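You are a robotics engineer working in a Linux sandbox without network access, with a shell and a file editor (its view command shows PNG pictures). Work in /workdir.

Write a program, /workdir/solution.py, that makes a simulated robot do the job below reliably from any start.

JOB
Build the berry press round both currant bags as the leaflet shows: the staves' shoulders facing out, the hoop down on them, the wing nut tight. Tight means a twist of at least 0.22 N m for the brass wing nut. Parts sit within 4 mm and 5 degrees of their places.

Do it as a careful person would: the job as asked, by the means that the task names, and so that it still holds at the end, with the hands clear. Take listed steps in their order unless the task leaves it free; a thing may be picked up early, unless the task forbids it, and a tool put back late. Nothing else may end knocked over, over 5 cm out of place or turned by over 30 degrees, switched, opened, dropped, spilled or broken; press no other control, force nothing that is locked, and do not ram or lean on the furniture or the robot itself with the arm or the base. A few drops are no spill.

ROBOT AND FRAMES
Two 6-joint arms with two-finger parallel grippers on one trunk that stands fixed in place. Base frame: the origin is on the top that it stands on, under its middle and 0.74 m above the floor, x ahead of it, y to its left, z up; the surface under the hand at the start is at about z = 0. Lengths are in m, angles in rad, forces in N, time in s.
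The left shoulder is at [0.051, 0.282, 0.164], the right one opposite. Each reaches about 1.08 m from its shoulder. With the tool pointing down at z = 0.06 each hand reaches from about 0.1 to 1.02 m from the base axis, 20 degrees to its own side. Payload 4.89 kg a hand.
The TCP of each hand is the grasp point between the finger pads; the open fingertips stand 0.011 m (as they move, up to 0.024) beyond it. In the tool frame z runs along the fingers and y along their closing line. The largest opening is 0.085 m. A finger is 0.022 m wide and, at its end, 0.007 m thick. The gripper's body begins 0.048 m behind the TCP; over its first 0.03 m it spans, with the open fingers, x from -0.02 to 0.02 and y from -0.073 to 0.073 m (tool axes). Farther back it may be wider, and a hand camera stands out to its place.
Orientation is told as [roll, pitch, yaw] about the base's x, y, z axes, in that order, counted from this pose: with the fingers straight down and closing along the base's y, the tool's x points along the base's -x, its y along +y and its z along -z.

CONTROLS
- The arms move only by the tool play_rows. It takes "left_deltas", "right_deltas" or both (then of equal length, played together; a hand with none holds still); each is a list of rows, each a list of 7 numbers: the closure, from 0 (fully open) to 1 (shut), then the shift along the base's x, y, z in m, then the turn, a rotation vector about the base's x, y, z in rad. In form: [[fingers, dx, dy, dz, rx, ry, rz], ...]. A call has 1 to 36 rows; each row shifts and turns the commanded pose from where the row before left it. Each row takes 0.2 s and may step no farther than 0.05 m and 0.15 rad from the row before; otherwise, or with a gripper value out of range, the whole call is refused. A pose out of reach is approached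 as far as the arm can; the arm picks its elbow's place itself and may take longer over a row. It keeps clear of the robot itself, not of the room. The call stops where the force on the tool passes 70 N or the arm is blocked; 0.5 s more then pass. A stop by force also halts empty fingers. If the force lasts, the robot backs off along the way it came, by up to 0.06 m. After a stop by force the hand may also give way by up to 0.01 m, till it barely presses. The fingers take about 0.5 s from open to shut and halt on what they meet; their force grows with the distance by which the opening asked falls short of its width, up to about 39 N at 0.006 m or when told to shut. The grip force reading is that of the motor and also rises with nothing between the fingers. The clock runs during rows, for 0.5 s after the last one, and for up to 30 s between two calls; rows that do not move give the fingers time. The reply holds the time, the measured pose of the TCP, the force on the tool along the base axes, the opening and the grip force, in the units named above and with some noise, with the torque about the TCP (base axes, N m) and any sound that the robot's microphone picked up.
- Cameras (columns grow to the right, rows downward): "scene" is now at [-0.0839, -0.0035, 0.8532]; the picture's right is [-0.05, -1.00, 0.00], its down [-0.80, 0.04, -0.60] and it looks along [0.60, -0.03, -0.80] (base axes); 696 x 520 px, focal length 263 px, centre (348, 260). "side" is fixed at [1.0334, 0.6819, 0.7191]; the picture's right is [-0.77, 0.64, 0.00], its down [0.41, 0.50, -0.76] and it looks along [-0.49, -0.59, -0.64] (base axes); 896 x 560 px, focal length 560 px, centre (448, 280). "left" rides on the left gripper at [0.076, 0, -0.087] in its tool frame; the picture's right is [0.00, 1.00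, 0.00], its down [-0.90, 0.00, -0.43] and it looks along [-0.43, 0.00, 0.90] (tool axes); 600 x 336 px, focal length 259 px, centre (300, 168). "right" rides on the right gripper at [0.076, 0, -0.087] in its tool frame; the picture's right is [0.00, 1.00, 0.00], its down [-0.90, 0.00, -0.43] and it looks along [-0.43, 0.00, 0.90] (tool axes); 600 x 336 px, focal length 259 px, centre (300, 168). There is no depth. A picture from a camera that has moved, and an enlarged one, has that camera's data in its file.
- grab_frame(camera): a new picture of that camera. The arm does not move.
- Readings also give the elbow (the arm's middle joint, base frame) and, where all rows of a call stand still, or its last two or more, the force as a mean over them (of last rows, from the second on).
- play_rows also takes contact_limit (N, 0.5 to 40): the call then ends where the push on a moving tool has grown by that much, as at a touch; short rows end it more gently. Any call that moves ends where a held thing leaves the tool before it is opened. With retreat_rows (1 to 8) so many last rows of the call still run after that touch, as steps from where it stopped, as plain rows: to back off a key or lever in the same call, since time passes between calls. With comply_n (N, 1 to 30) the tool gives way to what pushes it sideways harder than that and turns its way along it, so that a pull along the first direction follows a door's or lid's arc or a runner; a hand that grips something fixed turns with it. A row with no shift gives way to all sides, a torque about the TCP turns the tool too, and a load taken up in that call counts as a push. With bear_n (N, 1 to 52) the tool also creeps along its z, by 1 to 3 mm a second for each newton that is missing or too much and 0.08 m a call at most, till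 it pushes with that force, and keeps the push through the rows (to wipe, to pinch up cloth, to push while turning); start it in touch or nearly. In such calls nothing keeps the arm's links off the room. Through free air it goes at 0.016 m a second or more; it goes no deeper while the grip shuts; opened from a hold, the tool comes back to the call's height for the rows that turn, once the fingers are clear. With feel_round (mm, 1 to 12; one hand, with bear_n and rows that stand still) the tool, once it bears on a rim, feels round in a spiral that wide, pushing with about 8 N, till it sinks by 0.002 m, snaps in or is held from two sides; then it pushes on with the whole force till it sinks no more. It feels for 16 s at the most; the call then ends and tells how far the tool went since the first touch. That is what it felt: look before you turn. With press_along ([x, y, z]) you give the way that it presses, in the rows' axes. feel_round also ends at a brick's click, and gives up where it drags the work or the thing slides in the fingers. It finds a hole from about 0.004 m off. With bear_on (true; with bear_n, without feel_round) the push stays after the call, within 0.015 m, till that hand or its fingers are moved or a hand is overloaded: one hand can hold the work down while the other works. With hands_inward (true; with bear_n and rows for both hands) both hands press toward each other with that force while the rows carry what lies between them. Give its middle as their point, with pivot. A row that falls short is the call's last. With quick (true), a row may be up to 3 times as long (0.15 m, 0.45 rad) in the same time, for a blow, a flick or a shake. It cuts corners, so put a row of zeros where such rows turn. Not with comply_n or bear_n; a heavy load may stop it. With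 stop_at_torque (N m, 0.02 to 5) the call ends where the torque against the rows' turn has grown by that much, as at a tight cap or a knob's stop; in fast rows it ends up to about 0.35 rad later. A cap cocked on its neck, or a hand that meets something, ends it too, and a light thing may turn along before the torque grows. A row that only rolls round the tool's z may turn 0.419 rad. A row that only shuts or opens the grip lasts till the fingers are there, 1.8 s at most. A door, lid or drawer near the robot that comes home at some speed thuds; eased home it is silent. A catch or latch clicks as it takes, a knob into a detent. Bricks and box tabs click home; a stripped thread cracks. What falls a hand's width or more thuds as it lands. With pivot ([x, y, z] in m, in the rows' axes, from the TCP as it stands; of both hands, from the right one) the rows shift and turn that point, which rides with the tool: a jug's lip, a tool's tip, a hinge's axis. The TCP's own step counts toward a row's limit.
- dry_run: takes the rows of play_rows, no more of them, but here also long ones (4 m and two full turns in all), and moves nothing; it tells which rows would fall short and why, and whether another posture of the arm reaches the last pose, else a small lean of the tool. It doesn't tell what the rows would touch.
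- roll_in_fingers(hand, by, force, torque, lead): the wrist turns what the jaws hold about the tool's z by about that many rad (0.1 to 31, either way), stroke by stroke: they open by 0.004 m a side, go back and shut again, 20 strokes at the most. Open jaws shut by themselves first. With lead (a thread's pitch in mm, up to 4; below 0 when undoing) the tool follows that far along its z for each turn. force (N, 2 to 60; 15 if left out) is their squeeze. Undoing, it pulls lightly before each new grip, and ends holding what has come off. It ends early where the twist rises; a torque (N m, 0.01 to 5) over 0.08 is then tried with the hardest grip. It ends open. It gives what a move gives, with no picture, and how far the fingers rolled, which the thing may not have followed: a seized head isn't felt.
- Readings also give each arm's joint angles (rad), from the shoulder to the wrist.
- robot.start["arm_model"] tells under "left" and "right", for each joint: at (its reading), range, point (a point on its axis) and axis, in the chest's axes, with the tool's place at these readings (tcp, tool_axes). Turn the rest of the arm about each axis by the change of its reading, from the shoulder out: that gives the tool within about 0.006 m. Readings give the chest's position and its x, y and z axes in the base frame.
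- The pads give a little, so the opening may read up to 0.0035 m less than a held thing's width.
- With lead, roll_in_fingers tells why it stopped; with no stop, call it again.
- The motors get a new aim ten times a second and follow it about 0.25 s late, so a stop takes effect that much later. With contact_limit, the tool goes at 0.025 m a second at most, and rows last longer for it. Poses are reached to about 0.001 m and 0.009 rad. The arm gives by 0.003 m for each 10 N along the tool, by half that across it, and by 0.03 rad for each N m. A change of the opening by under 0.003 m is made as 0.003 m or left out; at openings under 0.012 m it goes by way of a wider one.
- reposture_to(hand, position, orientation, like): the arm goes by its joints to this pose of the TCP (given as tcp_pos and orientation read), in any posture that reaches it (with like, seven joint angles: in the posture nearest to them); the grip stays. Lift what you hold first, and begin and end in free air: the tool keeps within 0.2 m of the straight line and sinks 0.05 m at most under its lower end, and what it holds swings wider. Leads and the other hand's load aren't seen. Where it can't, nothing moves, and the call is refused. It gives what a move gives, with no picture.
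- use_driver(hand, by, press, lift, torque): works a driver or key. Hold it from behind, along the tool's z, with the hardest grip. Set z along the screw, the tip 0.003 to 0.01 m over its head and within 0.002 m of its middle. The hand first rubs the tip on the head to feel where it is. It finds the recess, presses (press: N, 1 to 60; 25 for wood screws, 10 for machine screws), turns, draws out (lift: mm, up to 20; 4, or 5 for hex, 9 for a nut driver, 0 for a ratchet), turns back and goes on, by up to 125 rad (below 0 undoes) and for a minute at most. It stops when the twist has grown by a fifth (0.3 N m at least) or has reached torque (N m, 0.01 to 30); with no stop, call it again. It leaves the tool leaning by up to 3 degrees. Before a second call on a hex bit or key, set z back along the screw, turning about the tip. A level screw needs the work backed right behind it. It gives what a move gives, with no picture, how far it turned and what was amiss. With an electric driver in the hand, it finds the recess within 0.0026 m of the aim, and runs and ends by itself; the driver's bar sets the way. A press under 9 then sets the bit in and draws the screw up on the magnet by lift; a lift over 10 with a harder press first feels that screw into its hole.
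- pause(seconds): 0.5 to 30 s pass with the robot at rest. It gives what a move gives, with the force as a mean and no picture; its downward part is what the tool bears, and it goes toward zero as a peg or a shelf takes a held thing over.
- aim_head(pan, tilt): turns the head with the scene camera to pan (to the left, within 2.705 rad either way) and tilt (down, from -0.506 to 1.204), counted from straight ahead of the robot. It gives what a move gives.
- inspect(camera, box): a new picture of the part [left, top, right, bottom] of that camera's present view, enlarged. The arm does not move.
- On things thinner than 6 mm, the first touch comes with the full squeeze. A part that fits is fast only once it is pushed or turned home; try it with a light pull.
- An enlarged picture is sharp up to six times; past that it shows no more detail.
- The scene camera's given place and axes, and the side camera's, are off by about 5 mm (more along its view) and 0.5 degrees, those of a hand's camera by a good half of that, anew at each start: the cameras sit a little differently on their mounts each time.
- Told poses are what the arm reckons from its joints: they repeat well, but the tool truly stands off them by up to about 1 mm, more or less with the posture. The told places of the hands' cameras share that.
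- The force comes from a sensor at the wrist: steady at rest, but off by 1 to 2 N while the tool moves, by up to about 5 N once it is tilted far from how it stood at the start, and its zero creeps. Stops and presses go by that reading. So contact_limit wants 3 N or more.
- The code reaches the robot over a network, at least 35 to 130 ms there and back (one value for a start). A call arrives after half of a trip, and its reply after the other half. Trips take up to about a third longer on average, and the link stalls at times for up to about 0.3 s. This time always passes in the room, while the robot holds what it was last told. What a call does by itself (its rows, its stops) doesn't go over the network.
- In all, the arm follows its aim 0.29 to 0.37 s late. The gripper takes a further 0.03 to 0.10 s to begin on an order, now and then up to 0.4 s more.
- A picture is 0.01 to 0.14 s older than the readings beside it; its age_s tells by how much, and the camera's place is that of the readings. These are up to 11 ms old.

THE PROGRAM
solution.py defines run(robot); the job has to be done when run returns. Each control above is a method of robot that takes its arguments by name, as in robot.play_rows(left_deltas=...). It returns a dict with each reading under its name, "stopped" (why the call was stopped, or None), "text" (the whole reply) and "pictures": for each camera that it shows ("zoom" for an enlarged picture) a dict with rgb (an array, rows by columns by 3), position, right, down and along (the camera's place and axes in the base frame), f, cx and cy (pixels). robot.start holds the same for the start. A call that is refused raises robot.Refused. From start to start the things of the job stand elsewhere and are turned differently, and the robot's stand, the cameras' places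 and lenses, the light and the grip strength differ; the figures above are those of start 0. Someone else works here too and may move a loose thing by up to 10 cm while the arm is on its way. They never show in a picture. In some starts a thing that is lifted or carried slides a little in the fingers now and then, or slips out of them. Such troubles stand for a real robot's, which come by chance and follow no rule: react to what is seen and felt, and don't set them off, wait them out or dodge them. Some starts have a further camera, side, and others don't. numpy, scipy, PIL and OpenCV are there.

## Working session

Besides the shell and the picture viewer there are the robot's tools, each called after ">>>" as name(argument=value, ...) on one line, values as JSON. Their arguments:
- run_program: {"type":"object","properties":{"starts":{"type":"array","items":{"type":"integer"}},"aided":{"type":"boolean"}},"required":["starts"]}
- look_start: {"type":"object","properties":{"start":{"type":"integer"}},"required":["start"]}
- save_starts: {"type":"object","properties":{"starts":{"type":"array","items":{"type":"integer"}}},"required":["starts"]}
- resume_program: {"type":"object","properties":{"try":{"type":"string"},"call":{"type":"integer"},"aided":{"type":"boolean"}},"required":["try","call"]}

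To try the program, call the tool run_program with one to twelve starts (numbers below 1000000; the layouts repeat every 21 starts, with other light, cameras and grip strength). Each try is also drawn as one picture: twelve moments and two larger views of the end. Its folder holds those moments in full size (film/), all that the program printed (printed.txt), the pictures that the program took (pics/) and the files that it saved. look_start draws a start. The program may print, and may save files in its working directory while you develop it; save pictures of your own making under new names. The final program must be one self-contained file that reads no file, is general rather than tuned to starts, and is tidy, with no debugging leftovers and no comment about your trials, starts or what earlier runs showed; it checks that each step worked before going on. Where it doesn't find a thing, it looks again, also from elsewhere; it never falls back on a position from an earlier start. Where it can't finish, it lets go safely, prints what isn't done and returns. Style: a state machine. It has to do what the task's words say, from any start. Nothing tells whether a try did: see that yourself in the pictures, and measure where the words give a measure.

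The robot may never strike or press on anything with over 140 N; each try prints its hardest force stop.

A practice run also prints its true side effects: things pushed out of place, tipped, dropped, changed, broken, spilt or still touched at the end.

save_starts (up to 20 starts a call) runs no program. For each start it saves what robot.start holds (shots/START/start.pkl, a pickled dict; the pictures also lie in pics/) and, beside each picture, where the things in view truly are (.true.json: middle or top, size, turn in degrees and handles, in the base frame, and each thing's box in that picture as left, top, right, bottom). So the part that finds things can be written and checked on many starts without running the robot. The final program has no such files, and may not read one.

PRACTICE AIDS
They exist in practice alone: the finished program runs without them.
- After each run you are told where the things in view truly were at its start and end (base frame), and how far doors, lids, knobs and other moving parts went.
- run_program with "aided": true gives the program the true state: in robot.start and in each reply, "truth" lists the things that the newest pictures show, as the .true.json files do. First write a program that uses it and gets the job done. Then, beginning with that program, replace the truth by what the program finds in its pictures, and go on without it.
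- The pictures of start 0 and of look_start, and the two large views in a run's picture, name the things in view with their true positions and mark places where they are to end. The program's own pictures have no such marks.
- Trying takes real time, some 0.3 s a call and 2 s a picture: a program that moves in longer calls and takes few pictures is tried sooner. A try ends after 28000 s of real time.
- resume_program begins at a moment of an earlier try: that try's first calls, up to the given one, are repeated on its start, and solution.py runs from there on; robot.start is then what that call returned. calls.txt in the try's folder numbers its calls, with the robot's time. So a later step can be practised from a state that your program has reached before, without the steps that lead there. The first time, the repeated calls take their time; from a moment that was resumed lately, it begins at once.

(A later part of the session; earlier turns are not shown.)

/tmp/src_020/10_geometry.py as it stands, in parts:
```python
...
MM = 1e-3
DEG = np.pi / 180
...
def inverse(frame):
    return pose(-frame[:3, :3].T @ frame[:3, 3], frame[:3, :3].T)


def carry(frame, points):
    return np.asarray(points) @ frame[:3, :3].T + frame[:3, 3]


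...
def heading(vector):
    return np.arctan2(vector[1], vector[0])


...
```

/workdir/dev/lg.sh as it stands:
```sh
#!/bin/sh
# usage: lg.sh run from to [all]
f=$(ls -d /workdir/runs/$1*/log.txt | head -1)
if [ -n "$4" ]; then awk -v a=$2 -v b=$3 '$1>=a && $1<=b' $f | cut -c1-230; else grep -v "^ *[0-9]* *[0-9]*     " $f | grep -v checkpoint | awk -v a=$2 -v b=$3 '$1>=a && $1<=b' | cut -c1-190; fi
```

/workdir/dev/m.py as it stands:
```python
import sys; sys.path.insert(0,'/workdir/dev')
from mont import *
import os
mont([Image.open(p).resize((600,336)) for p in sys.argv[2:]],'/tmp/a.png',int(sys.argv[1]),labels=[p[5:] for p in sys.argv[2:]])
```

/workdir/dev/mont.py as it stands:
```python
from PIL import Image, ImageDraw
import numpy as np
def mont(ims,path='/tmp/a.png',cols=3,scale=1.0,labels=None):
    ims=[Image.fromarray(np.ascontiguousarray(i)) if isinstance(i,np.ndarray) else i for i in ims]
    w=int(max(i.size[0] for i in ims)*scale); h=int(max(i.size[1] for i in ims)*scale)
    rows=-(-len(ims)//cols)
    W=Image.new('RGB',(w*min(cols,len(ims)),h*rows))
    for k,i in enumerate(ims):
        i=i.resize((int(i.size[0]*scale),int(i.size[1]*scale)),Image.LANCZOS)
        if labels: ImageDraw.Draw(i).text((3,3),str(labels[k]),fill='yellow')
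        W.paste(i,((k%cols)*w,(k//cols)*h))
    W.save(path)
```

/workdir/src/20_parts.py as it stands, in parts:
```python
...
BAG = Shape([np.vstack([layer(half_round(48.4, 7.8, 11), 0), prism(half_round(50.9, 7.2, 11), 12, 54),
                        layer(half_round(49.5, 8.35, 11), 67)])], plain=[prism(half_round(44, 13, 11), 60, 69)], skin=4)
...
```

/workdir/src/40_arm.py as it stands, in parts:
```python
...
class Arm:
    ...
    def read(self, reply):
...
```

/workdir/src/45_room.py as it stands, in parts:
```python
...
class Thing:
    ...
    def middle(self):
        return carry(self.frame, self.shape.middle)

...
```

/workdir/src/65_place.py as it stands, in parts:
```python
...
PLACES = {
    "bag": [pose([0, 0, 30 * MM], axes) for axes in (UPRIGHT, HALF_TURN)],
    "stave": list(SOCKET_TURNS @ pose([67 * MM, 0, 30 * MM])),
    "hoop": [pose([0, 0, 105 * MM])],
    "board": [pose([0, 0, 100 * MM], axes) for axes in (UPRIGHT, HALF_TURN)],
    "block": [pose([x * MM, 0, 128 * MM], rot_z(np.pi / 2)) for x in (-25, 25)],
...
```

>>> run_program(starts=[44,56,21,25,26,27,28])

```text
start 44: the program ran to its end; ended at 1345 s after 695 calls; force stops 0; side effects: none; picture: runs/029_start44/film.png
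truly, at the start (base frame, m): red press base middle [0.509, 0.033, 0.099], turned 85.0 degrees; oak press stave middle [0.32, -0.366, 0.009], turned -7.0 degrees; oak press stave middle [0.528, -0.277, 0.056], turned -179.0 degrees; oak press stave middle [0.403, -0.251, 0.056], turned -180.0 degrees; oak press stave middle [0.329, -0.142, 0.015], turned 96.0 degrees; oak press stave middle [0.403, -0.139, 0.056], turned -180.0 degrees; oak press stave middle [0.529, -0.455, 0.009], turned 98.0 degrees; oak press stave middle [0.617, -0.147, 0.056], turned -19.0 degrees; oak press stave middle [0.346, -0.231, 0.048], turned -94.0 degrees; oak press stave middle [0.468, -0.195, 0.056], turned 0.0 degrees; oak press stave middle [0.468, -0.139, 0.056], turned 0.0 degrees; muslin currant bag middle [0.547, -0.181, 0.043], turned 90.0 degrees; half-round press board middle [0.623, 0.506, 0.019], turned 41.0 degrees; dark press block middle [0.43, 0.51, 0.018], turned 50.0 degrees; muslin currant bag middle [0.574, -0.346, 0.043], turned 9.0 degrees; half-round press board middle [0.662, 0.226, 0.02], turned -164.0 degrees
truly, at the end (base frame, m): red press base middle [0.509, 0.033, 0.099], turned 85.0 degrees; oak press stave middle [0.493, -0.033, 0.078], turned -95.0 degrees; oak press stave middle [0.434, 0.018, 0.078], turned -166.0 degrees; oak press stave middle [0.564, 0.049, 0.078], turned 14.0 degrees; oak press stave middle [0.534, -0.023, 0.078], turned -59.0 degrees; oak press stave middle [0.464, 0.091, 0.078], turned 122.0 degrees; oak press stave middle [0.455, -0.017, 0.078], turned -130.0 degrees; oak press stave middle [0.543, 0.085, 0.078], turned 49.0 degrees; oak press stave middle [0.561, 0.008, 0.078], turned -23.0 degrees; oak press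 stave middle [0.437, 0.06, 0.078], turned 158.0 degrees; oak press stave middle [0.504, 0.101, 0.078], turned 85.0 degrees; muslin currant bag middle [0.47, 0.036, 0.065], turned 85.0 degrees; half-round press board middle [0.467, 0.037, 0.114], turned 85.0 degrees; dark press block middle [0.501, 0.059, 0.14], turned -95.0 degrees; muslin currant bag middle [0.53, 0.031, 0.065], turned -95.0 degrees; half-round press board middle [0.532, 0.031, 0.114], turned -95.0 degrees
  final hoop 0 0.773 1.13 0.237
  final board 1 0.663 1.6 0.256
  final board 0 0.72 0.918 0.455
  final block 0 0.682 1.35 0.593
  final block 1 0.741 0.36 0.3
  final plate 0 0.749 1.17 0.388
The press is built and its nut is tight.

start 56: the program ran to its end; ended at 1386 s after 711 calls; force stops 0; side effects: none; picture: runs/029_start56/film.png
truly, at the start (base frame, m): red press base middle [0.509, -0.003, 0.099], turned 91.0 degrees; oak press stave middle [0.567, -0.532, 0.009], turned 66.0 degrees; oak press stave middle [0.313, -0.429, 0.009], turned -34.0 degrees; oak press stave middle [0.352, -0.319, 0.048], turned -130.0 degrees; oak press stave middle [0.355, -0.182, 0.048], turned -149.0 degrees; oak press stave middle [0.402, -0.193, 0.056], turned -180.0 degrees; oak press stave middle [0.505, -0.464, 0.048], turned 92.0 degrees; oak press stave middle [0.547, -0.288, 0.056], turned -172.0 degrees; oak press stave middle [0.467, -0.305, 0.056], turned 0.0 degrees; oak press stave middle [0.467, -0.249, 0.056], turned 0.0 degrees; oak press stave middle [0.467, -0.193, 0.056], turned 0.0 degrees; muslin currant bag middle [0.579, -0.181, 0.043], turned 147.0 degrees; half-round press board middle [0.636, 0.467, 0.02], turned -65.0 degrees; dark press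 block middle [0.515, 0.439, 0.02], turned -175.0 degrees; muslin currant bag middle [0.55, -0.375, 0.043], turned -90.0 degrees; half-round press board middle [0.648, 0.216, 0.022], turned -69.0 degrees
truly, at the end (base frame, m): red press base middle [0.509, -0.003, 0.099], turned 91.0 degrees; oak press stave middle [0.499, -0.071, 0.078], turned -89.0 degrees; oak press stave middle [0.539, -0.057, 0.078], turned -54.0 degrees; oak press stave middle [0.435, -0.025, 0.078], turned -161.0 degrees; oak press stave middle [0.459, 0.05, 0.078], turned 127.0 degrees; oak press stave middle [0.537, 0.051, 0.078], turned 55.0 degrees; oak press stave middle [0.46, -0.058, 0.078], turned -125.0 degrees; oak press stave middle [0.435, 0.016, 0.078], turned 163.0 degrees; oak press stave middle [0.563, -0.023, 0.078], turned -18.0 degrees; oak press stave middle [0.562, 0.018, 0.078], turned 19.0 degrees; oak press stave middle [0.498, 0.064, 0.078], turned 91.0 degrees; muslin currant bag middle [0.528, -0.003, 0.065], turned -89.0 degrees; half-round press board middle [0.532, -0.004, 0.114], turned -89.0 degrees; dark press block middle [0.499, -0.029, 0.14], turned -88.0 degrees; muslin currant bag middle [0.469, -0.004, 0.065], turned 90.0 degrees; half-round press board middle [0.466, -0.005, 0.114], turned 91.0 degrees
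!! Setback the block is not where it was
  final hoop 0 0.768 0.311 0.659
  final board 0 0.728 1.1 0.449
  final board 1 0.748 1.69 0.48
  final block 0 0.7 1.2 0.879
  final block 1 0.788 1.93 1.1
  final plate 0 0.741 0.672 0.573
The press is built and its nut is tight.

start 21: the program ran to its end; ended at 1316 s after 703 calls; force stops 0; side effects: none; picture: runs/029_start21/film.png
truly, at the start (base frame, m): red press base middle [0.479, -0.011, 0.099], turned 94.0 degrees; oak press stave middle [0.419, -0.435, 0.056], turned -178.0 degrees; oak press stave middle [0.362, -0.423, 0.048], turned 153.0 degrees; oak press stave middle [0.416, -0.323, 0.056], turned -178.0 degrees; oak press stave middle [0.343, -0.256, 0.048], turned -91.0 degrees; oak press stave middle [0.346, -0.326, 0.048], turned 76.0 degrees; oak press stave middle [0.544, -0.44, 0.056], turned 60.0 degrees; oak press stave middle [0.53, -0.375, 0.056], turned -77.0 degrees; oak press stave middle [0.48, -0.321, 0.056], turned 2.0 degrees; oak press stave middle [0.345, -0.206, 0.048], turned 128.0 degrees; oak press stave middle [0.477, -0.209, 0.056], turned 2.0 degrees; muslin currant bag middle [0.557, -0.249, 0.043], turned 92.0 degrees; half-round press board middle [0.654, 0.365, 0.021], turned 74.0 degrees; dark press block middle [0.658, 0.461, 0.012], turned 81.0 degrees; muslin currant bag middle [0.637, -0.433, 0.043], turned -100.0 degrees; half-round press board middle [0.609, 0.233, 0.022], turned -90.0 degrees
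truly, at the end (base frame, m): red press base middle [0.479, -0.011, 0.099], turned 94.0 degrees; oak press stave middle [0.512, -0.063, 0.078], turned -50.0 degrees; oak press stave middle [0.474, -0.079, 0.078], turned -86.0 degrees; oak press stave middle [0.404, 0.004, 0.078], turned 167.0 degrees; oak press stave middle [0.531, 0.014, 0.078], turned 22.0 degrees; oak press stave middle [0.534, -0.028, 0.078], turned -14.0 degrees; oak press stave middle [0.434, -0.069, 0.078], turned -121.0 degrees; oak press stave middle [0.407, -0.037, 0.078], turned -157.0 degrees; oak press stave middle [0.426, 0.039, 0.078], turned 131.0 degrees; oak press stave middle [0.505, 0.045, 0.078], turned 58.0 degrees; oak press stave middle [0.464, 0.055, 0.078], turned 94.0 degrees; muslin currant bag middle [0.5, -0.012, 0.065], turned -86.0 degrees; half-round press board middle [0.437, -0.014, 0.114], turned 94.0 degrees; dark press block middle [0.468, 0.012, 0.14], turned 94.0 degrees; muslin currant bag middle [0.439, -0.015, 0.065], turned 91.0 degrees; half-round press board middle [0.502, -0.01, 0.114], turned -86.0 degrees
!! Setback the right arm did not arrive: stopped in row 6 (right hand): the held thing left the tool; the commanded pose is now the measured one
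!! Setback no stave can be reached
  final hoop 0 0.711 0.983 0.556
  final board 1 0.704 1.09 0.486
  final board 0 0.695 0.801 0.214
  final block 0 0.621 2.11 0.588
  final block 1 0.701 1.39 1.39
  final plate 0 0.73 0.344 0.964
The press is built and its nut is tight.

start 25: the program ran to its end; ended at 1405 s after 774 calls; force stops 0; side effects: none; picture: runs/029_start25/film.png
truly, at the start (base frame, m): red press base middle [0.465, -0.021, 0.099], turned 85.0 degrees; oak press stave middle [0.629, -0.22, 0.056], turned 130.0 degrees; oak press stave middle [0.558, -0.445, 0.056], turned 156.0 degrees; oak press stave middle [0.402, -0.305, 0.056], turned 180.0 degrees; oak press stave middle [0.31, -0.244, 0.009], turned -5.0 degrees; oak press stave middle [0.344, -0.317, 0.048], turned -92.0 degrees; oak press stave middle [0.503, -0.378, 0.056], turned -1.0 degrees; oak press stave middle [0.454, -0.513, 0.015], turned -9.0 degrees; oak press stave middle [0.467, -0.305, 0.056], turned 0.0 degrees; oak press stave middle [0.467, -0.249, 0.056], turned 0.0 degrees; oak press stave middle [0.467, -0.193, 0.056], turned 0.0 degrees; muslin currant bag middle [0.546, -0.235, 0.043], turned 90.0 degrees; half-round press board middle [0.578, 0.434, 0.022], turned -85.0 degrees; dark press block middle [0.447, 0.43, 0.02], turned 116.0 degrees; muslin currant bag middle [0.614, -0.389, 0.043], turned -2.0 degrees; half-round press board middle [0.648, 0.187, 0.021], turned 78.0 degrees
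truly, at the end (base frame, m): red press base middle [0.465, -0.021, 0.099], turned 85.0 degrees; oak press stave middle [0.499, 0.031, 0.078], turned 49.0 degrees; oak press stave middle [0.411, -0.071, 0.078], turned -131.0 degrees; oak press stave middle [0.52, -0.005, 0.078], turned 13.0 degrees; oak press stave middle [0.449, -0.087, 0.078], turned -94.0 degrees; oak press stave middle [0.389, -0.035, 0.078], turned -167.0 degrees; oak press stave middle [0.517, -0.046, 0.078], turned -23.0 degrees; oak press stave middle [0.489, -0.077, 0.078], turned -60.0 degrees; oak press stave middle [0.393, 0.006, 0.078], turned 158.0 degrees; oak press stave middle [0.42, 0.037, 0.078], turned 121.0 degrees; oak press stave middle [0.46, 0.047, 0.078], turned 85.0 degrees; muslin currant bag middle [0.484, -0.024, 0.065], turned -95.0 degrees; half-round press board middle [0.422, -0.018, 0.114], turned 85.0 degrees; dark press block middle [0.456, 0.005, 0.14], turned 85.0 degrees; muslin currant bag middle [0.423, -0.016, 0.065], turned 86.0 degrees; half-round press board middle [0.487, -0.022, 0.114], turned -95.0 degrees
!! Setback the fingers did not close on the bag
!! Setback the plate is not where it was
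  final hoop 0 0.754 0.645 0.275
  final board 1 0.665 0.999 0.467
  final board 0 0.703 0.497 0.077
  final block 0 0.66 1.13 0.284
  final block 1 0.719 0.512 0.896
  final plate 0 0.762 0.557 0.531
The press is built and its nut is tight.

start 26: the program ran to its end; ended at 1269 s after 652 calls; force stops 0; side effects: none; picture: runs/029_start26/film.png
truly, at the start (base frame, m): red press base middle [0.464, 0.081, 0.099], turned 92.0 degrees; oak press stave middle [0.503, -0.418, 0.015], turned -21.0 degrees; oak press stave middle [0.402, -0.261, 0.056], turned -180.0 degrees; oak press stave middle [0.342, -0.083, 0.048], turned 132.0 degrees; oak press stave middle [0.326, -0.221, 0.009], turned -39.0 degrees; oak press stave middle [0.343, -0.137, 0.048], turned 31.0 degrees; oak press stave middle [0.437, -0.336, 0.056], turned 0.0 degrees; oak press stave middle [0.502, -0.191, 0.056], turned 3.0 degrees; oak press stave middle [0.467, -0.205, 0.056], turned 0.0 degrees; oak press stave middle [0.467, -0.149, 0.056], turned 0.0 degrees; oak press stave middle [0.467, -0.093, 0.056], turned 0.0 degrees; muslin currant bag middle [0.552, -0.1, 0.043], turned -178.0 degrees; half-round press board middle [0.634, 0.547, 0.022], turned -34.0 degrees; dark press block middle [0.409, 0.568, 0.016], turned -90.0 degrees; muslin currant bag middle [0.645, -0.313, 0.043], turned 0.0 degrees; half-round press board middle [0.649, 0.304, 0.02], turned -11.0 degrees
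truly, at the end (base frame, m): red press base middle [0.464, 0.081, 0.099], turned 92.0 degrees; oak press stave middle [0.416, 0.025, 0.078], turned -124.0 degrees; oak press stave middle [0.39, 0.1, 0.078], turned 164.0 degrees; oak press stave middle [0.492, 0.136, 0.078], turned 56.0 degrees; oak press stave middle [0.456, 0.014, 0.078], turned -88.0 degrees; oak press stave middle [0.517, 0.103, 0.078], turned 20.0 degrees; oak press stave middle [0.518, 0.062, 0.078], turned -16.0 degrees; oak press stave middle [0.391, 0.058, 0.078], turned -160.0 degrees; oak press stave middle [0.495, 0.028, 0.078], turned -53.0 degrees; oak press stave middle [0.413, 0.134, 0.078], turned 128.0 degrees; oak press stave middle [0.452, 0.148, 0.078], turned 92.0 degrees; muslin currant bag middle [0.483, 0.081, 0.065], turned -88.0 degrees; half-round press board middle [0.422, 0.081, 0.114], turned 92.0 degrees; dark press block middle [0.456, 0.106, 0.14], turned 92.0 degrees; muslin currant bag middle [0.424, 0.08, 0.065], turned 90.0 degrees; half-round press board middle [0.486, 0.083, 0.114], turned -89.0 degrees
  final hoop 0 0.789 1.07 0.243
  final board 1 0.727 1.38 0.397
  final board 0 0.722 1.17 0.598
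  final block 0 0.673 1.67 0.621
  final block 1 0.768 2.63 0.823
  final plate 0 0.765 1.31 0.783
The press is built and its nut is tight.

start 27: the program ran to its end; ended at 1583 s after 825 calls; force stops 0; side effects: none; picture: runs/029_start27/film.png
truly, at the start (base frame, m): red press base middle [0.472, -0.1, 0.099], turned 90.0 degrees; oak press stave middle [0.444, -0.62, 0.009], turned 90.0 degrees; oak press stave middle [0.432, -0.539, 0.056], turned -41.0 degrees; oak press stave middle [0.346, -0.42, 0.048], turned -53.0 degrees; oak press stave middle [0.348, -0.361, 0.048], turned 101.0 degrees; oak press stave middle [0.402, -0.293, 0.056], turned -180.0 degrees; oak press stave middle [0.533, -0.475, 0.056], turned 134.0 degrees; oak press stave middle [0.529, -0.397, 0.056], turned 116.0 degrees; oak press stave middle [0.467, -0.405, 0.056], turned 0.0 degrees; oak press stave middle [0.467, -0.349, 0.056], turned 0.0 degrees; oak press stave middle [0.346, -0.27, 0.048], turned 133.0 degrees; muslin currant bag middle [0.572, -0.261, 0.043], turned -19.0 degrees; half-round press board middle [0.615, 0.333, 0.022], turned 15.0 degrees; dark press block middle [0.439, 0.361, 0.018], turned 40.0 degrees; muslin currant bag middle [0.57, -0.565, 0.041], turned 103.0 degrees; half-round press board middle [0.634, 0.064, 0.022], turned -83.0 degrees
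truly, at the end (base frame, m): red press base middle [0.472, -0.1, 0.099], turned 90.0 degrees; oak press stave middle [0.423, -0.154, 0.078], turned -126.0 degrees; oak press stave middle [0.502, -0.154, 0.078], turned -55.0 degrees; oak press stave middle [0.462, -0.167, 0.078], turned -90.0 degrees; oak press stave middle [0.526, -0.079, 0.078], turned 18.0 degrees; oak press stave middle [0.462, -0.033, 0.078], turned 89.0 degrees; oak press stave middle [0.398, -0.121, 0.078], turned -161.0 degrees; oak press stave middle [0.398, -0.079, 0.078], turned 163.0 degrees; oak press stave middle [0.526, -0.121, 0.078], turned -18.0 degrees; oak press stave middle [0.423, -0.046, 0.078], turned 127.0 degrees; oak press stave middle [0.502, -0.046, 0.078], turned 54.0 degrees; muslin currant bag middle [0.433, -0.101, 0.065], turned 89.0 degrees; half-round press board middle [0.431, -0.099, 0.114], turned 90.0 degrees; dark press block middle [0.464, -0.125, 0.14], turned 90.0 degrees; muslin currant bag middle [0.493, -0.1, 0.065], turned -90.0 degrees; half-round press board middle [0.494, -0.101, 0.114], turned -90.0 degrees
!! Setback the bag is not where it was
!! Setback the bag has slid in the fingers
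!! Setback the right arm did not arrive: stopped in row 4 (right hand): the held thing left the tool; the commanded pose is now the measured one
!! Setback the right arm did not arrive: stopped in row 11 (right hand): the held thing left the tool; the commanded pose is now the measured one
  final hoop 0 0.698 0.717 0.349
  final board 1 0.628 0.827 0.775
  final board 0 0.692 0.91 0.18
  final block 0 0.611 1.71 0.833
  final block 1 0.686 1.23 0.284
  final plate 0 0.765 0.966 0.684
The press is built and its nut is tight.

start 28: the program ran to its end; ended at 1295 s after 675 calls; force stops 0; side effects: none; picture: runs/029_start28/film.png
truly, at the start (base frame, m): red press base middle [0.466, 0.089, 0.099], turned 91.0 degrees; oak press stave middle [0.547, -0.279, 0.056], turned -83.0 degrees; oak press stave middle [0.607, -0.178, 0.056], turned 21.0 degrees; oak press stave middle [0.402, -0.205, 0.056], turned 180.0 degrees; oak press stave middle [0.354, -0.204, 0.048], turned 144.0 degrees; oak press stave middle [0.402, -0.093, 0.056], turned 180.0 degrees; oak press stave middle [0.513, -0.082, 0.056], turned 166.0 degrees; oak press stave middle [0.457, -0.408, 0.015], turned -1.0 degrees; oak press stave middle [0.467, -0.205, 0.056], turned 0.0 degrees; oak press stave middle [0.467, -0.149, 0.056], turned 0.0 degrees; oak press stave middle [0.467, -0.093, 0.056], turned 0.0 degrees; muslin currant bag middle [0.539, -0.197, 0.043], turned -93.0 degrees; half-round press board middle [0.577, 0.571, 0.019], turned -6.0 degrees; dark press block middle [0.419, 0.537, 0.02], turned -96.0 degrees; muslin currant bag middle [0.67, -0.311, 0.039], turned -115.0 degrees; half-round press board middle [0.649, 0.341, 0.019], turned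 -100.0 degrees
truly, at the end (base frame, m): red press base middle [0.466, 0.089, 0.099], turned 91.0 degrees; oak press stave middle [0.417, 0.035, 0.078], turned -125.0 degrees; oak press stave middle [0.393, 0.068, 0.078], turned -161.0 degrees; oak press stave middle [0.52, 0.069, 0.078], turned -17.0 degrees; oak press stave middle [0.496, 0.035, 0.078], turned -53.0 degrees; oak press stave middle [0.416, 0.144, 0.078], turned 126.0 degrees; oak press stave middle [0.455, 0.156, 0.078], turned 91.0 degrees; oak press stave middle [0.457, 0.023, 0.078], turned -90.0 degrees; oak press stave middle [0.392, 0.109, 0.078], turned 163.0 degrees; oak press stave middle [0.52, 0.111, 0.078], turned 19.0 degrees; oak press stave middle [0.494, 0.144, 0.078], turned 55.0 degrees; muslin currant bag middle [0.486, 0.087, 0.065], turned -90.0 degrees; half-round press board middle [0.488, 0.089, 0.114], turned -90.0 degrees; dark press block middle [0.456, 0.064, 0.14], turned -90.0 degrees; muslin currant bag middle [0.424, 0.089, 0.065], turned 92.0 degrees; half-round press board middle [0.423, 0.091, 0.114], turned 91.0 degrees
!! Setback the left arm did not arrive: stopped in row 7 (left hand): the held thing left the tool; the commanded pose is now the measured one
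  final hoop 0 0.698 1.07 1.53
  final board 0 0.685 1.96 0.243
  final board 1 0.749 0.727 0.677
  final block 1 0.708 2.84 0.771
  final block 0 0.618 1.24 0.325
  final plate 0 0.671 0.424 0.342
The press is built and its nut is tight.
```

```bash
cd /workdir; for s in 21 25 26 27 28 44 56; do echo "== $s: $(grep -E "== bag|misfit|== stave" runs/029_start$s/log.txt | awk '/== stave/{exit} {print}' | grep misfit | awk '{printf "%s/%s  ", $4, $5}')"; done; cat > /tmp/t.py <<'E'
exec(open('/workdir/dev/ck.py').read())
for d in sorted(glob.glob('runs/029_*')):
    cks=sorted(glob.glob(d+'/ck*.pkl')); job=next(j for j in map(load_ck,cks) if len(j.built)>=2); out=[]
    for s in (0,1):
        p=job.built['bag',s]; pl=job.base.frame@PLACES['bag'][s]; loc=inverse(pl)@p.frame
        out.append(f"{(p.middle[:2]*1000).round(1)} rel {((carry(loc,BAG.middle)-BAG.middle)/MM).round(1)} {heading(loc[:,0])/DEG:.1f}")
    print(d[9:],(job.base.frame[:2,3]*1000).round(1),out)
E
python /tmp/t.py; python dev/creep.py 029
```

```text
== 21: 2.48/0.243  1.01/3.11  
== 25: 2.23/0.262  3.18/1.57  2.91/1.72  
== 26: 1.9/0.827  2.08/1.13  
== 27: 1.77/0.785  2.09/0.578  
== 28: 2.17/0.9  2.98/1.79  
== 44: 1.48/0.658  2.7/0.457  
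== 56: 1.36/0.322  0.988/0.715  
start21 [469.2 -12.6] ['[439.4 -14.7] rel [0.1 0.8 0.7] -3.1', '[499.9 -11.9] rel [1.5 1.6 1.1] 0.1']
start25 [454.7 -19.9] ['[423.4 -17.1] rel [0.  2.3 1.7] 1.7', '[483.9 -24.1] rel [1.6 0.5 1.5] -0.2']
start26 [454.   80.9] ['[424.1  80. ] rel [-0.2  0.9  1.9] -1.1', '[483.3  81.5] rel [0.2 0.2 1.9] 0.8']
start27 [462.  -99.6] ['[ 432.6 -100.3] rel [-0.7  0.4  1.6] -0.8', '[ 493. -100.] rel [0.3 2.  0.7] 0.2']
start28 [455.4  89.1] ['[423.5  88. ] rel [-0.8  2.8  0.5] 1.7', '[485.5  87.8] rel [1.7 1.1 0.9] -0.8']
start44 [498.9  33.5] ['[470.2  35.9] rel [ 0.1 -0.3  1.5] -0.7', '[530.1  31.3] rel [-0.2  2.2  1.5] -0.1']
start56 [498.7  -3.5] ['[468.9  -3.7] rel [0.3 0.7 0.6] -0.6', '[527.9  -2.6] rel [-0.4  0.2  1.3] 0.2']
029_start21 steps 2 base turned -0.0 last  1.56 0.48 -0.513 31.6 1272.2
   pre  blo(-1.4,-0.9,-0.1) blo(-0.5,-0.3,-0.3) pla(-0.5,-0.4,+0.2) boa(-0.3,+0.4,+0.7) boa(-1.4,-1.0,-0.5) hoo(+0.1,+0.3,-0.1)
   move blo(+0.2,-0.6,+0.6) blo(-0.5,-0.2,-0.5) pla(+0.4,+0.4,+0.5) boa(+0.5,+0.3,-0.6) boa(+1.2,-0.1,+1.0) hoo(+0.3,+0.4,-0.1)
029_start25 steps 2 base turned 0.1 last  1.6 0.52 0.552 31.1 1364.7
   pre  blo(+0.1,-0.4,-0.2) blo(+0.5,+0.8,+0.7) pla(-0.9,-0.0,-0.2) boa(-0.7,+0.9,+0.2) boa(+0.2,-0.7,+0.3) hoo(+0.2,+0.2,-0.3)
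   move blo(+0.5,-0.2,+0.3) blo(-0.4,-0.1,-0.5) pla(+0.5,+0.5,+0.0) boa(+0.4,-0.2,-0.2) boa(-0.2,-0.0,-0.6) hoo(+0.3,+0.2,+0.0)
029_start26 steps 2 base turned -0.1 last  1.61 0.64 0.803 30.4 1249.9
   pre  blo(-0.1,-1.0,-0.1) blo(+0.3,-2.3,+0.4) pla(-0.2,-0.6,-0.3) boa(+0.5,+0.2,+0.2) boa(+0.7,-0.5,-0.4) hoo(+0.2,-0.8,-0.0)
   move blo(+0.3,-0.4,-0.2) blo(-0.2,-0.1,-0.3) pla(+0.9,+0.6,+0.6) boa(+0.4,+0.2,+0.4) boa(+0.4,+0.0,+0.2) hoo(+0.5,+0.3,+0.0)
029_start27 steps 2 base turned -0.1 last  1.42 0.4 1.05 30.8 1564.6
   pre  blo(-0.5,-1.2,-0.3) blo(+0.5,+1.1,+0.2) pla(+0.3,-0.2,+0.1) boa(+0.3,-0.4,-0.4) boa(-1.3,-0.3,-0.5) hoo(-0.4,-0.5,+0.1)
   move blo(+0.2,-0.2,-0.4) blo(+0.3,+0.2,+0.0) pla(+0.4,+0.0,+0.1) boa(+0.4,+0.2,+0.3) boa(+0.8,-0.0,+1.3) hoo(+0.7,+0.2,+0.0)
029_start28 steps 3 base turned 0.0 last  1.42 0.44 -0.619 31.2 1251.9
   pre  blo(-0.7,+0.1,-0.7) blo(+0.5,+2.6,+0.5) pla(-0.1,+0.1,-0.8) boa(+1.1,+1.8,+0.0) boa(-1.0,-0.0,-0.8) hoo(-0.5,-0.6,-0.9)
   move blo(-0.1,-0.4,+0.3) blo(-0.5,+0.2,-0.6) pla(+0.0,+0.5,+0.5) boa(+0.5,-0.6,+0.0) boa(+0.4,-0.1,+0.5) hoo(+0.2,+0.4,-0.5)
029_start44 steps 2 base turned 0.1 last  1.63 0.54 0.276 31.5 1304.3
   pre  blo(-0.3,-1.1,+0.5) blo(+0.2,+0.1,+0.2) pla(-1.3,-0.1,-0.3) boa(+0.3,-0.3,-0.3) boa(-0.0,-1.2,-0.3) hoo(-0.0,-1.2,+0.5)
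   move blo(+0.5,+0.2,-0.1) blo(+0.2,+0.2,-0.2) pla(+0.8,+1.0,+0.0) boa(+0.6,+0.3,-0.1) boa(+0.3,+0.0,+0.2) hoo(+0.6,+0.5,-0.3)
029_start56 steps 2 base turned 0.0 last  1.62 0.52 -0.362 31.6 1341.0
   pre  blo(-1.3,-0.4,+0.6) blo(-0.0,-1.8,-0.7) pla(-0.5,-0.7,-0.3) boa(-0.7,+0.6,+0.1) boa(-0.6,-1.4,+0.1) hoo(-0.4,-0.3,-0.3)
   move blo(+0.3,+0.1,+0.2) blo(-0.4,+0.0,-0.0) pla(+0.3,+0.5,+0.1) boa(-0.0,+0.2,+0.3) boa(-0.1,+0.0,-0.5) hoo(+0.4,+0.4,-0.0)
```

```bash
cd /workdir && cat > dev/sb.sh <<'E'
#!/bin/sh
# usage: sb.sh RUN before after : log around setbacks
f=$(ls -d /workdir/runs/$1*/log.txt | head -1)
grep -v "^ *[0-9]* *[0-9]*     " $f | grep -v -E "checkpoint|again|audit|leaflet|  base|misfit" | grep -B${2:-4} -A${3:-3} '!!' | cut -c1-140 | sed 's/^ *\([0-9]*\) *[0-9]* */\1 /'
E
chmod +x dev/sb.sh; for s in 21 25 27 28 56; do echo "#### $s"; dev/sb.sh 029_start$s 3 3; done
```

```text
#### 21
330 seen 0.904 newest 0.904 [-1.1 0.6 -0.1] 0.427 tilt 0.114 z 0.694
333 seen 0.922 newest 0.885 [0.005 -0.128 -0.033] 0.0786 tilt 0.147 z 0.661
336 gripped 0 21.1 [-0.1 0.1 0.9]
338 !! Setback the right arm did not arrive: stopped in row 6 (right hand): the held thing left the tool; the commanded pose is now t
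367 stock right missing {}
367 == stave 4 right [0.545 -0.441 0.057] merit 0.955 16 10 give 0 t 637.2
370 seen 0.871 newest 0.871 [-0.685 -0.1 -0.043] 0.15 tilt 0.212 z 8.78
 --
379 in hand 0.871 0.822 [0.221 0.221 0.707] [-0.083 0.472 0.411] 12
383 lowered [0.285 0.174 0.387] [-0.4 0.8 1.9] [-0.04 -0.08 0.01] True
390 seen 0.804 newest 0.757 [0.345 -0.354 0.595] 0.404 tilt 0.156 z 30.6
390 !! Setback no stave can be reached
418 stock right missing {}
418 == stave None right [0.405 -0.509 0.015] merit 0.439 6 10 give 0.002 t 709.2
421 seen 0.93 newest 0.93 [-0.679 0.294 -0.043] 0.222 tilt 90 z 0.485
#### 25
119 seen 0.655 newest 0.655 [0.276 0.155 0.055] 0.507 tilt 0.312 z 9.45
122 seen 0.69 newest 0.761 [0.347 -0.16 -0.017] 0.278 tilt 0.293 z 9.47
125 gripped -7.2 26.9 [0.2 1.1 1.6]
125 !! Setback the fingers did not close on the bag
154 stock right missing {}
154 == bag 0 right [0.611 -0.39 0.043] merit 0.208 16 3 give 0 t 231.3
157 seen 0.643 newest 0.643 [0.291 -0.271 0.096] 0.342 tilt 0.64 z 8.56
 --
620 == plate 0 right [0.576 -0.325 0.017] merit 1.01 16 10 give 0 t 892.0
624 seen 0.806 newest 0.806 [-0.044 -0.097 0.134] 0.0352 tilt 0.242 z 7.75
627 seen 0.499 newest 0.103 [-0.142 0.077 0.463] 0.104 tilt 0.142 z 8.29
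627 !! Setback the plate is not where it was
655 stock right missing {}
655 == plate 0 right [0.549 -0.23 0.017] merit 1.01 16 10 give 0 t 1152.0
658 seen 0.821 newest 0.821 [0.45 -0.221 0.127] 0.162 tilt 0.425 z 7.79
#### 27
135 felt [2.4 -0.8 9.2] [-1.5 -0.4 -1.3] [-0.02 -0.21 -0.06]
140 felt [1.9 0.7 4.8] [-0.5 -3.3 0] [-0.14 -0.27 -0.14]
147 seen 0.431 newest 0.311 [5.5 1.8 -0.4] 3.02 tilt 0.329 z 29.5
147 !! Setback the bag is not where it was
175 stock right missing {}
175 == bag 1 right [0.496 -0.093 0.07] merit 0.138 10 6 give 0 t 294.9
178 seen 0.617 newest 0.617 [0.13 0.467 0.074] 0.681 tilt 10.1 z 30.2
181 seen 0.68 newest 0.757 [-0.162 0.644 0.588] 0.654 tilt 9.67 z 31.1
184 gripped -1.6 42.9 [-1.1 -0.4 0.8]
187 in hand 0.829 0.771 [0.6 2 1.3] [1.9 -0.2 -1.9] 38.8
187 !! Setback the bag has slid in the fingers
190 in hand 0.85 0.79 [0.5 0.9 1.4] [0.9 -0.2 -3.1] 37.6
193 lowered [0 -0.3 2] [0 0.2 -1.8] [-0.02 -0.06 -0.03] True
199 seen 0.678 newest 0.582 [1.4 -1.7 0.7] 0.847 tilt 0.45 z 0.339
 --
370 seen 0.816 newest 0.816 [-0.088 -0.092 -0.016] 0.118 tilt 0.0665 z 0.557
373 seen 0.823 newest 0.785 [0.291 0.079 0.171] 0.145 tilt 0.101 z 0.715
376 gripped 0 43.9 [1.2 0.3 0.7]
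378 !! Setback the right arm did not arrive: stopped in row 4 (right hand): the held thing left the tool; the commanded pose is now t
407 stock right missing {}
407 == stave 3 right [0.533 -0.475 0.056] merit 0.792 16 10 give 0 t 753.0
410 seen 0.861 newest 0.861 [-0.021 -0.248 0.018] 0.175 tilt 0.177 z 8.46
 --
688 seen 0.882 newest 0.882 [-0.266 -0.576 0.004] 0.365 tilt 10.4 z 0.966
691 seen 0.837 newest 0.77 [0.2 0.3 -0.8] 0.495 tilt 10.5 z -0.0886
694 gripped -0.6 44 [0.3 0.7 -0.1]
696 !! Setback the right arm did not arrive: stopped in row 11 (right hand): the held thing left the tool; the commanded pose is now 
715 no route right [0.633 -0.25 0.386]
715 no route right [0.531 0.012 0.4]
715 stock right missing {}
#### 28
421 seen 0.824 newest 0.824 [0.3 0.9 -0.3] 0.945 tilt 12.4 z 0.486
424 seen 0.865 newest 0.801 [-0.5 -0.5 -1.2] 0.759 tilt 13 z -1.02
427 gripped 0 28.5 [0.1 0.2 2.1]
429 !! Setback the left arm did not arrive: stopped in row 7 (left hand): the held thing left the tool; the commanded pose is now the
458 stock left missing {}
458 == board 0 left [0.689 0.455 0.014] merit 0.413 16 3 give 0 t 825.0
461 seen 0.789 newest 0.789 [0.428 -0.558 -0.127] 0.431 tilt 0.302 z -0.41
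#### 56
533 == block 1 left [0.364 0.455 0.017] merit 0.731 16 10 give 0 t 1034.7
536 seen 0.811 newest 0.811 [-0.709 0.101 -0.112] 0.684 tilt 13 z 0.292
539 seen 0.555 newest 0.0796 [-0.011 -0.081 -0.639] 0.478 tilt 13.4 z -0.419
539 !! Setback the block is not where it was
567 stock left missing {}
567 == block 1 left [0.291 0.495 0.012] merit 0.571 16 10 give 0 t 1069.1
570 seen 0.737 newest 0.737 [0.204 -0.579 -0.068] 0.333 tilt 1.1 z -0.832
```

```bash
cd /workdir && dev/lg.sh 029_start27 100 147 all | cut -c1-190 | sed 's/^ *\([0-9]*\) *[0-9]* */\1 /' | grep -v "right [0-9] {} " | head -50; ls runs/029_start27/o01* runs/029_start25/o012* | tr '\n' ' '
```

```text
103 base 0.915 [0.1 0.043 -0.306] -0.0657
104 seen 0.809 newest 0.693 [0.9 -0.5 1.6] 0.85 tilt 0.121 z 31.5
104 misfit 1.77 0.785
104 checkpoint  1
104 == bag 1 right [0.569 -0.565 0.042] merit 0.43 16 3 give 0 t 176.8
106 right 36 {} at [514.6 -554.4 177.0] roll 2.34 F [0.2 0.4 0.2] T [-0.05 0.02 -0.03] w 58 None
107 seen 0.708 newest 0.708 [-0.1 -1.1 0] 0.616 tilt 9.3 z 1.83
109 right 4 {'contact_limit': 8} at [563.5 -544.7 108.4] roll 2.26 F [-0.1 0.3 0.9] T [-0.02 0 0.01] w 58 None
110 seen 0.743 newest 0.8 [0.296 0.02 -0.795] 0.365 tilt 9.44 z 0.789
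112 right 8 {'contact_limit': 6} at [563.8 -544.9 77.8] roll 2.27 F [-0.3 0 0.9] T [-0.01 -0.02 0.01] w 58 None
113 gripped 0 43.8 [-0.8 0.5 0.4]
114 right 6 {'contact_limit': 20} at [564.3 -545.3 97.9] roll 2.27 F [-0.1 0.5 -1.7] T [-0.03 0.01 0] w 42 None
115 right 36 {} at [500.4 -180.5 287.4] roll -1.27 F [-1.5 -0.2 -1.7] T [0 -0.24 -0.01] w 40.4 None
116 right 10 {} at [490.9 -126.4 284.0] roll -1.79 F [-1.4 -0.4 -1] T [-0.01 -0.2 -0.02] w 39.6 None
117 in hand 0.578 0.563 [0.7 -0.8 0.8] [-0.462 -0.032 -0.532] 39.6
118 base 0.822 [-0.237 -0.309 -0.527] -0.0617
120 right 34 {'contact_limit': 8} at [492.1 -127.9 115.6] roll -1.8 F [-1.5 -0.6 -0.8] T [0 -0.21 -0.02] w 39.6 None
121 right 19 {'contact_limit': 6} at [492.2 -128.2 114.7] roll -1.8 F [-0.8 0.1 -1.3] T [-0.05 -0.21 -0.04] w 39.6 stopped in row 5 (right hand): the force on the tool changed by 
122 right 18 {'contact_limit': 8} at [491.8 -128.4 113.2] roll -1.8 F [-1.3 -0.4 -1.1] T [-0.02 -0.2 -0.03] w 39.6 stopped in row 6 (right hand): the force on the tool changed by 
123 right 17 {'contact_limit': 10} at [492.1 -128.6 110.4] roll -1.79 F [-1.6 -0.1 -0.9] T [-0.05 -0.23 -0.04] w 39.6 stopped in row 7 (right hand): the force on the tool changed 
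123 lowered [0.1 -0.5 12.8] [-1.6 -0.1 -0.9] [-0.05 -0.23 -0.04] True
124 right 35 {'contact_limit': 15} at [491.6 -128.1 284.2] roll -1.8 F [-1.5 -0.3 -1.5] T [-0.03 -0.2 -0.02] w 39.6 None
125 in hand 0.614 0.565 [-0.05 -0.031 0.641] [0.074 0.101 0.167] 39.6
126 base 0.811 [0.021 0.066 -0.281] 0.0793
128 right 34 {'contact_limit': 8} at [491.9 -127.4 116.8] roll -1.8 F [-1.4 -0.4 -0.9] T [-0.04 -0.19 -0.02] w 39.6 None
129 right 19 {'contact_limit': 6} at [491.8 -127.9 110.7] roll -1.8 F [-1.6 -0.4 -1.2] T [-0.02 -0.23 -0.03] w 39.6 stopped in row 9 (right hand): the force on the tool changed by
130 right 14 {'contact_limit': 8} at [492.1 -128.1 110.5] roll -1.79 F [-1.7 -0.3 -0.3] T [0.09 -0.18 -0.03] w 39.6 stopped in row 5 (right hand): the force on the tool changed by
130 lowered [0.1 -0 12.2] [-1.7 -0.3 -0.3] [0.09 -0.18 -0.03] True
133 right 17 {'contact_limit': 6} at [493.9 -128.3 110.3] roll -1.79 F [-1.5 -0.5 -1.1] T [-0.01 -0.18 -0.04] w 39.6 stopped in row 7 (right hand): the force on the tool changed b
134 right 14 {'contact_limit': 8} at [494.1 -128.6 109.1] roll -1.79 F [-1.5 -0.2 -1.3] T [-0.04 -0.2 -0.03] w 39.2 stopped in row 6 (right hand): the force on the tool changed by
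135 right 13 {'contact_limit': 10} at [494.4 -128.9 107.5] roll -1.79 F [-1.5 -0.4 -1.3] T [-0.02 -0.21 -0.06] w 39.2 stopped in row 6 (right hand): the force on the tool changed 
135 felt [2.4 -0.8 9.2] [-1.5 -0.4 -1.3] [-0.02 -0.21 -0.06]
138 right 14 {'contact_limit': 6} at [493.1 -126.2 108.3] roll -1.8 F [-1.1 -0.2 -1.3] T [-0.04 -0.14 -0.03] w 39.2 stopped in row 6 (right hand): the force on the tool changed by
139 right 12 {'contact_limit': 8} at [493.2 -126.8 107.7] roll -1.79 F [-1.3 -0.3 -1.2] T [-0.03 -0.17 -0.02] w 39.2 stopped in row 6 (right hand): the force on the tool changed b
140 right 12 {'contact_limit': 10} at [493.9 -127.4 103.1] roll -1.8 F [-0.5 -3.3 0] T [-0.14 -0.27 -0.14] w 39.2 stopped in row 10 (right hand): the force on the tool changed by 
140 felt [1.9 0.7 4.8] [-0.5 -3.3 0] [-0.14 -0.27 -0.14]
142 right 6 {'contact_limit': 8} at [493.4 -126.2 132.7] roll -1.8 F [-1.3 -0.7 0.4] T [0.1 -0.18 -0.03] w 45.6 None
146 base 0.855 [0.256 0.164 -0.463] -0.0108
147 seen 0.431 newest 0.311 [5.5 1.8 -0.4] 3.02 tilt 0.329 z 29.5
147 !! Setback the bag is not where it was
runs/029_start25/o0122_approach.jpg runs/029_start27/o0103_base.jpg runs/029_start27/o0104_put.jpg runs/029_start27/o0110_approach.jpg runs/029_start27/o0117_held.jpg runs/029_start27/o0118_base.jpg runs/029_start27/o0125_held.jpg runs/029_start27/o0126_base.jpg runs/029_start27/o0146_base.jpg runs/029_start27/o0147_lost.jpg runs/029_start27/o0175_stock.jpg runs/029_start27/o0181_approach.jpg runs/029_start27/o0187_held.jpg runs/029_start27/o0190_held.jpg runs/029_start27/o0199_put.jpg 
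```

```bash
cd /workdir && python dev/m.py 3 runs/029_start27/o0110_approach.jpg runs/029_start27/o0117_held.jpg runs/029_start27/o0125_held.jpg runs/029_start27/o0147_lost.jpg runs/029_start27/o0187_held.jpg runs/029_start25/o0122_approach.jpg; for d in runs/029_* runs/023_*; do echo "$d $(awk '/== stave/{exit} /gripped|in hand/{print}' $d/log.txt | awk '/gripped/{printf " | g%s", $4} /in hand/{printf " s%s/%s w%s", $5,$6, $NF}')"; done
```

```text
runs/029_start21  | g-0.8 s0.853/0.8 w41.2 | g-1.6 s0.67/0.608 w38
runs/029_start25  | g-0.6 s0.832/0.795 w41.4 | g-7.2 | g-1.3 s0.793/0.745 w40.7
runs/029_start26  | g-0.4 s0.806/0.777 w41.6 | g-1.7 s0.688/0.645 w40.3
runs/029_start27  | g-0.4 s0.879/0.838 w41.6 | g0 s0.578/0.563 w39.6 s0.614/0.565 w39.6 | g-1.6 s0.829/0.771 w38.8 s0.85/0.79 w37.6 | g0 s0.63/0.598 w42
runs/029_start28  | g-0.4 s0.845/0.803 w41.6 | g-1.6 s0.564/0.625 w38.4
runs/029_start44  | g-0.4 s0.875/0.825 w41.6 | g-1.5 s0.82/0.766 w40.5
runs/029_start56  | g-0.4 s0.851/0.81 w41.6 | g-1.6 s0.7/0.648 w40.4
runs/023_start22  | g-0.3 s0.844/0.806 w41.7
runs/023_start23  | g-0.5 | g-0.5 s0.819/0.784 w41.5
runs/023_start24  | g-0.9 s0.837/0.785 w41.1 | g-0.5 s0.854/0.791 w41.5
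runs/023_start29  | g-0.4 s0.838/0.784 w41.3 | g0.3 s0.794/0.743 w42.3
runs/023_start34  | g-0.4 s0.831/0.785 w41.6 | g-2.4 s0.811/0.761 w39.6
runs/023_start35  | g0.1 s0.862/0.818 w42.1 | g-1.5 s0.863/0.77 w42.1 | g1.3 s0.624/0.719 w71.3 | g-0.1 s0.735/0.743 w69.9 | g-0.1 s0.753/0.709 w69.9 | g-0.1 s0.763/0.721 w69.9 | g-0.1 s0.746/0.699 w69.9 | g-0.1 s0.757/0.709 w69.9 | g-0.1 s0.755/0.701 w69.9 | g0.5 s0.733/0.685 w70.5
runs/023_start40  | g-0.4 s0.838/0.784 w41.6 | g-1.3 s0.66/0.616 w40.7
```

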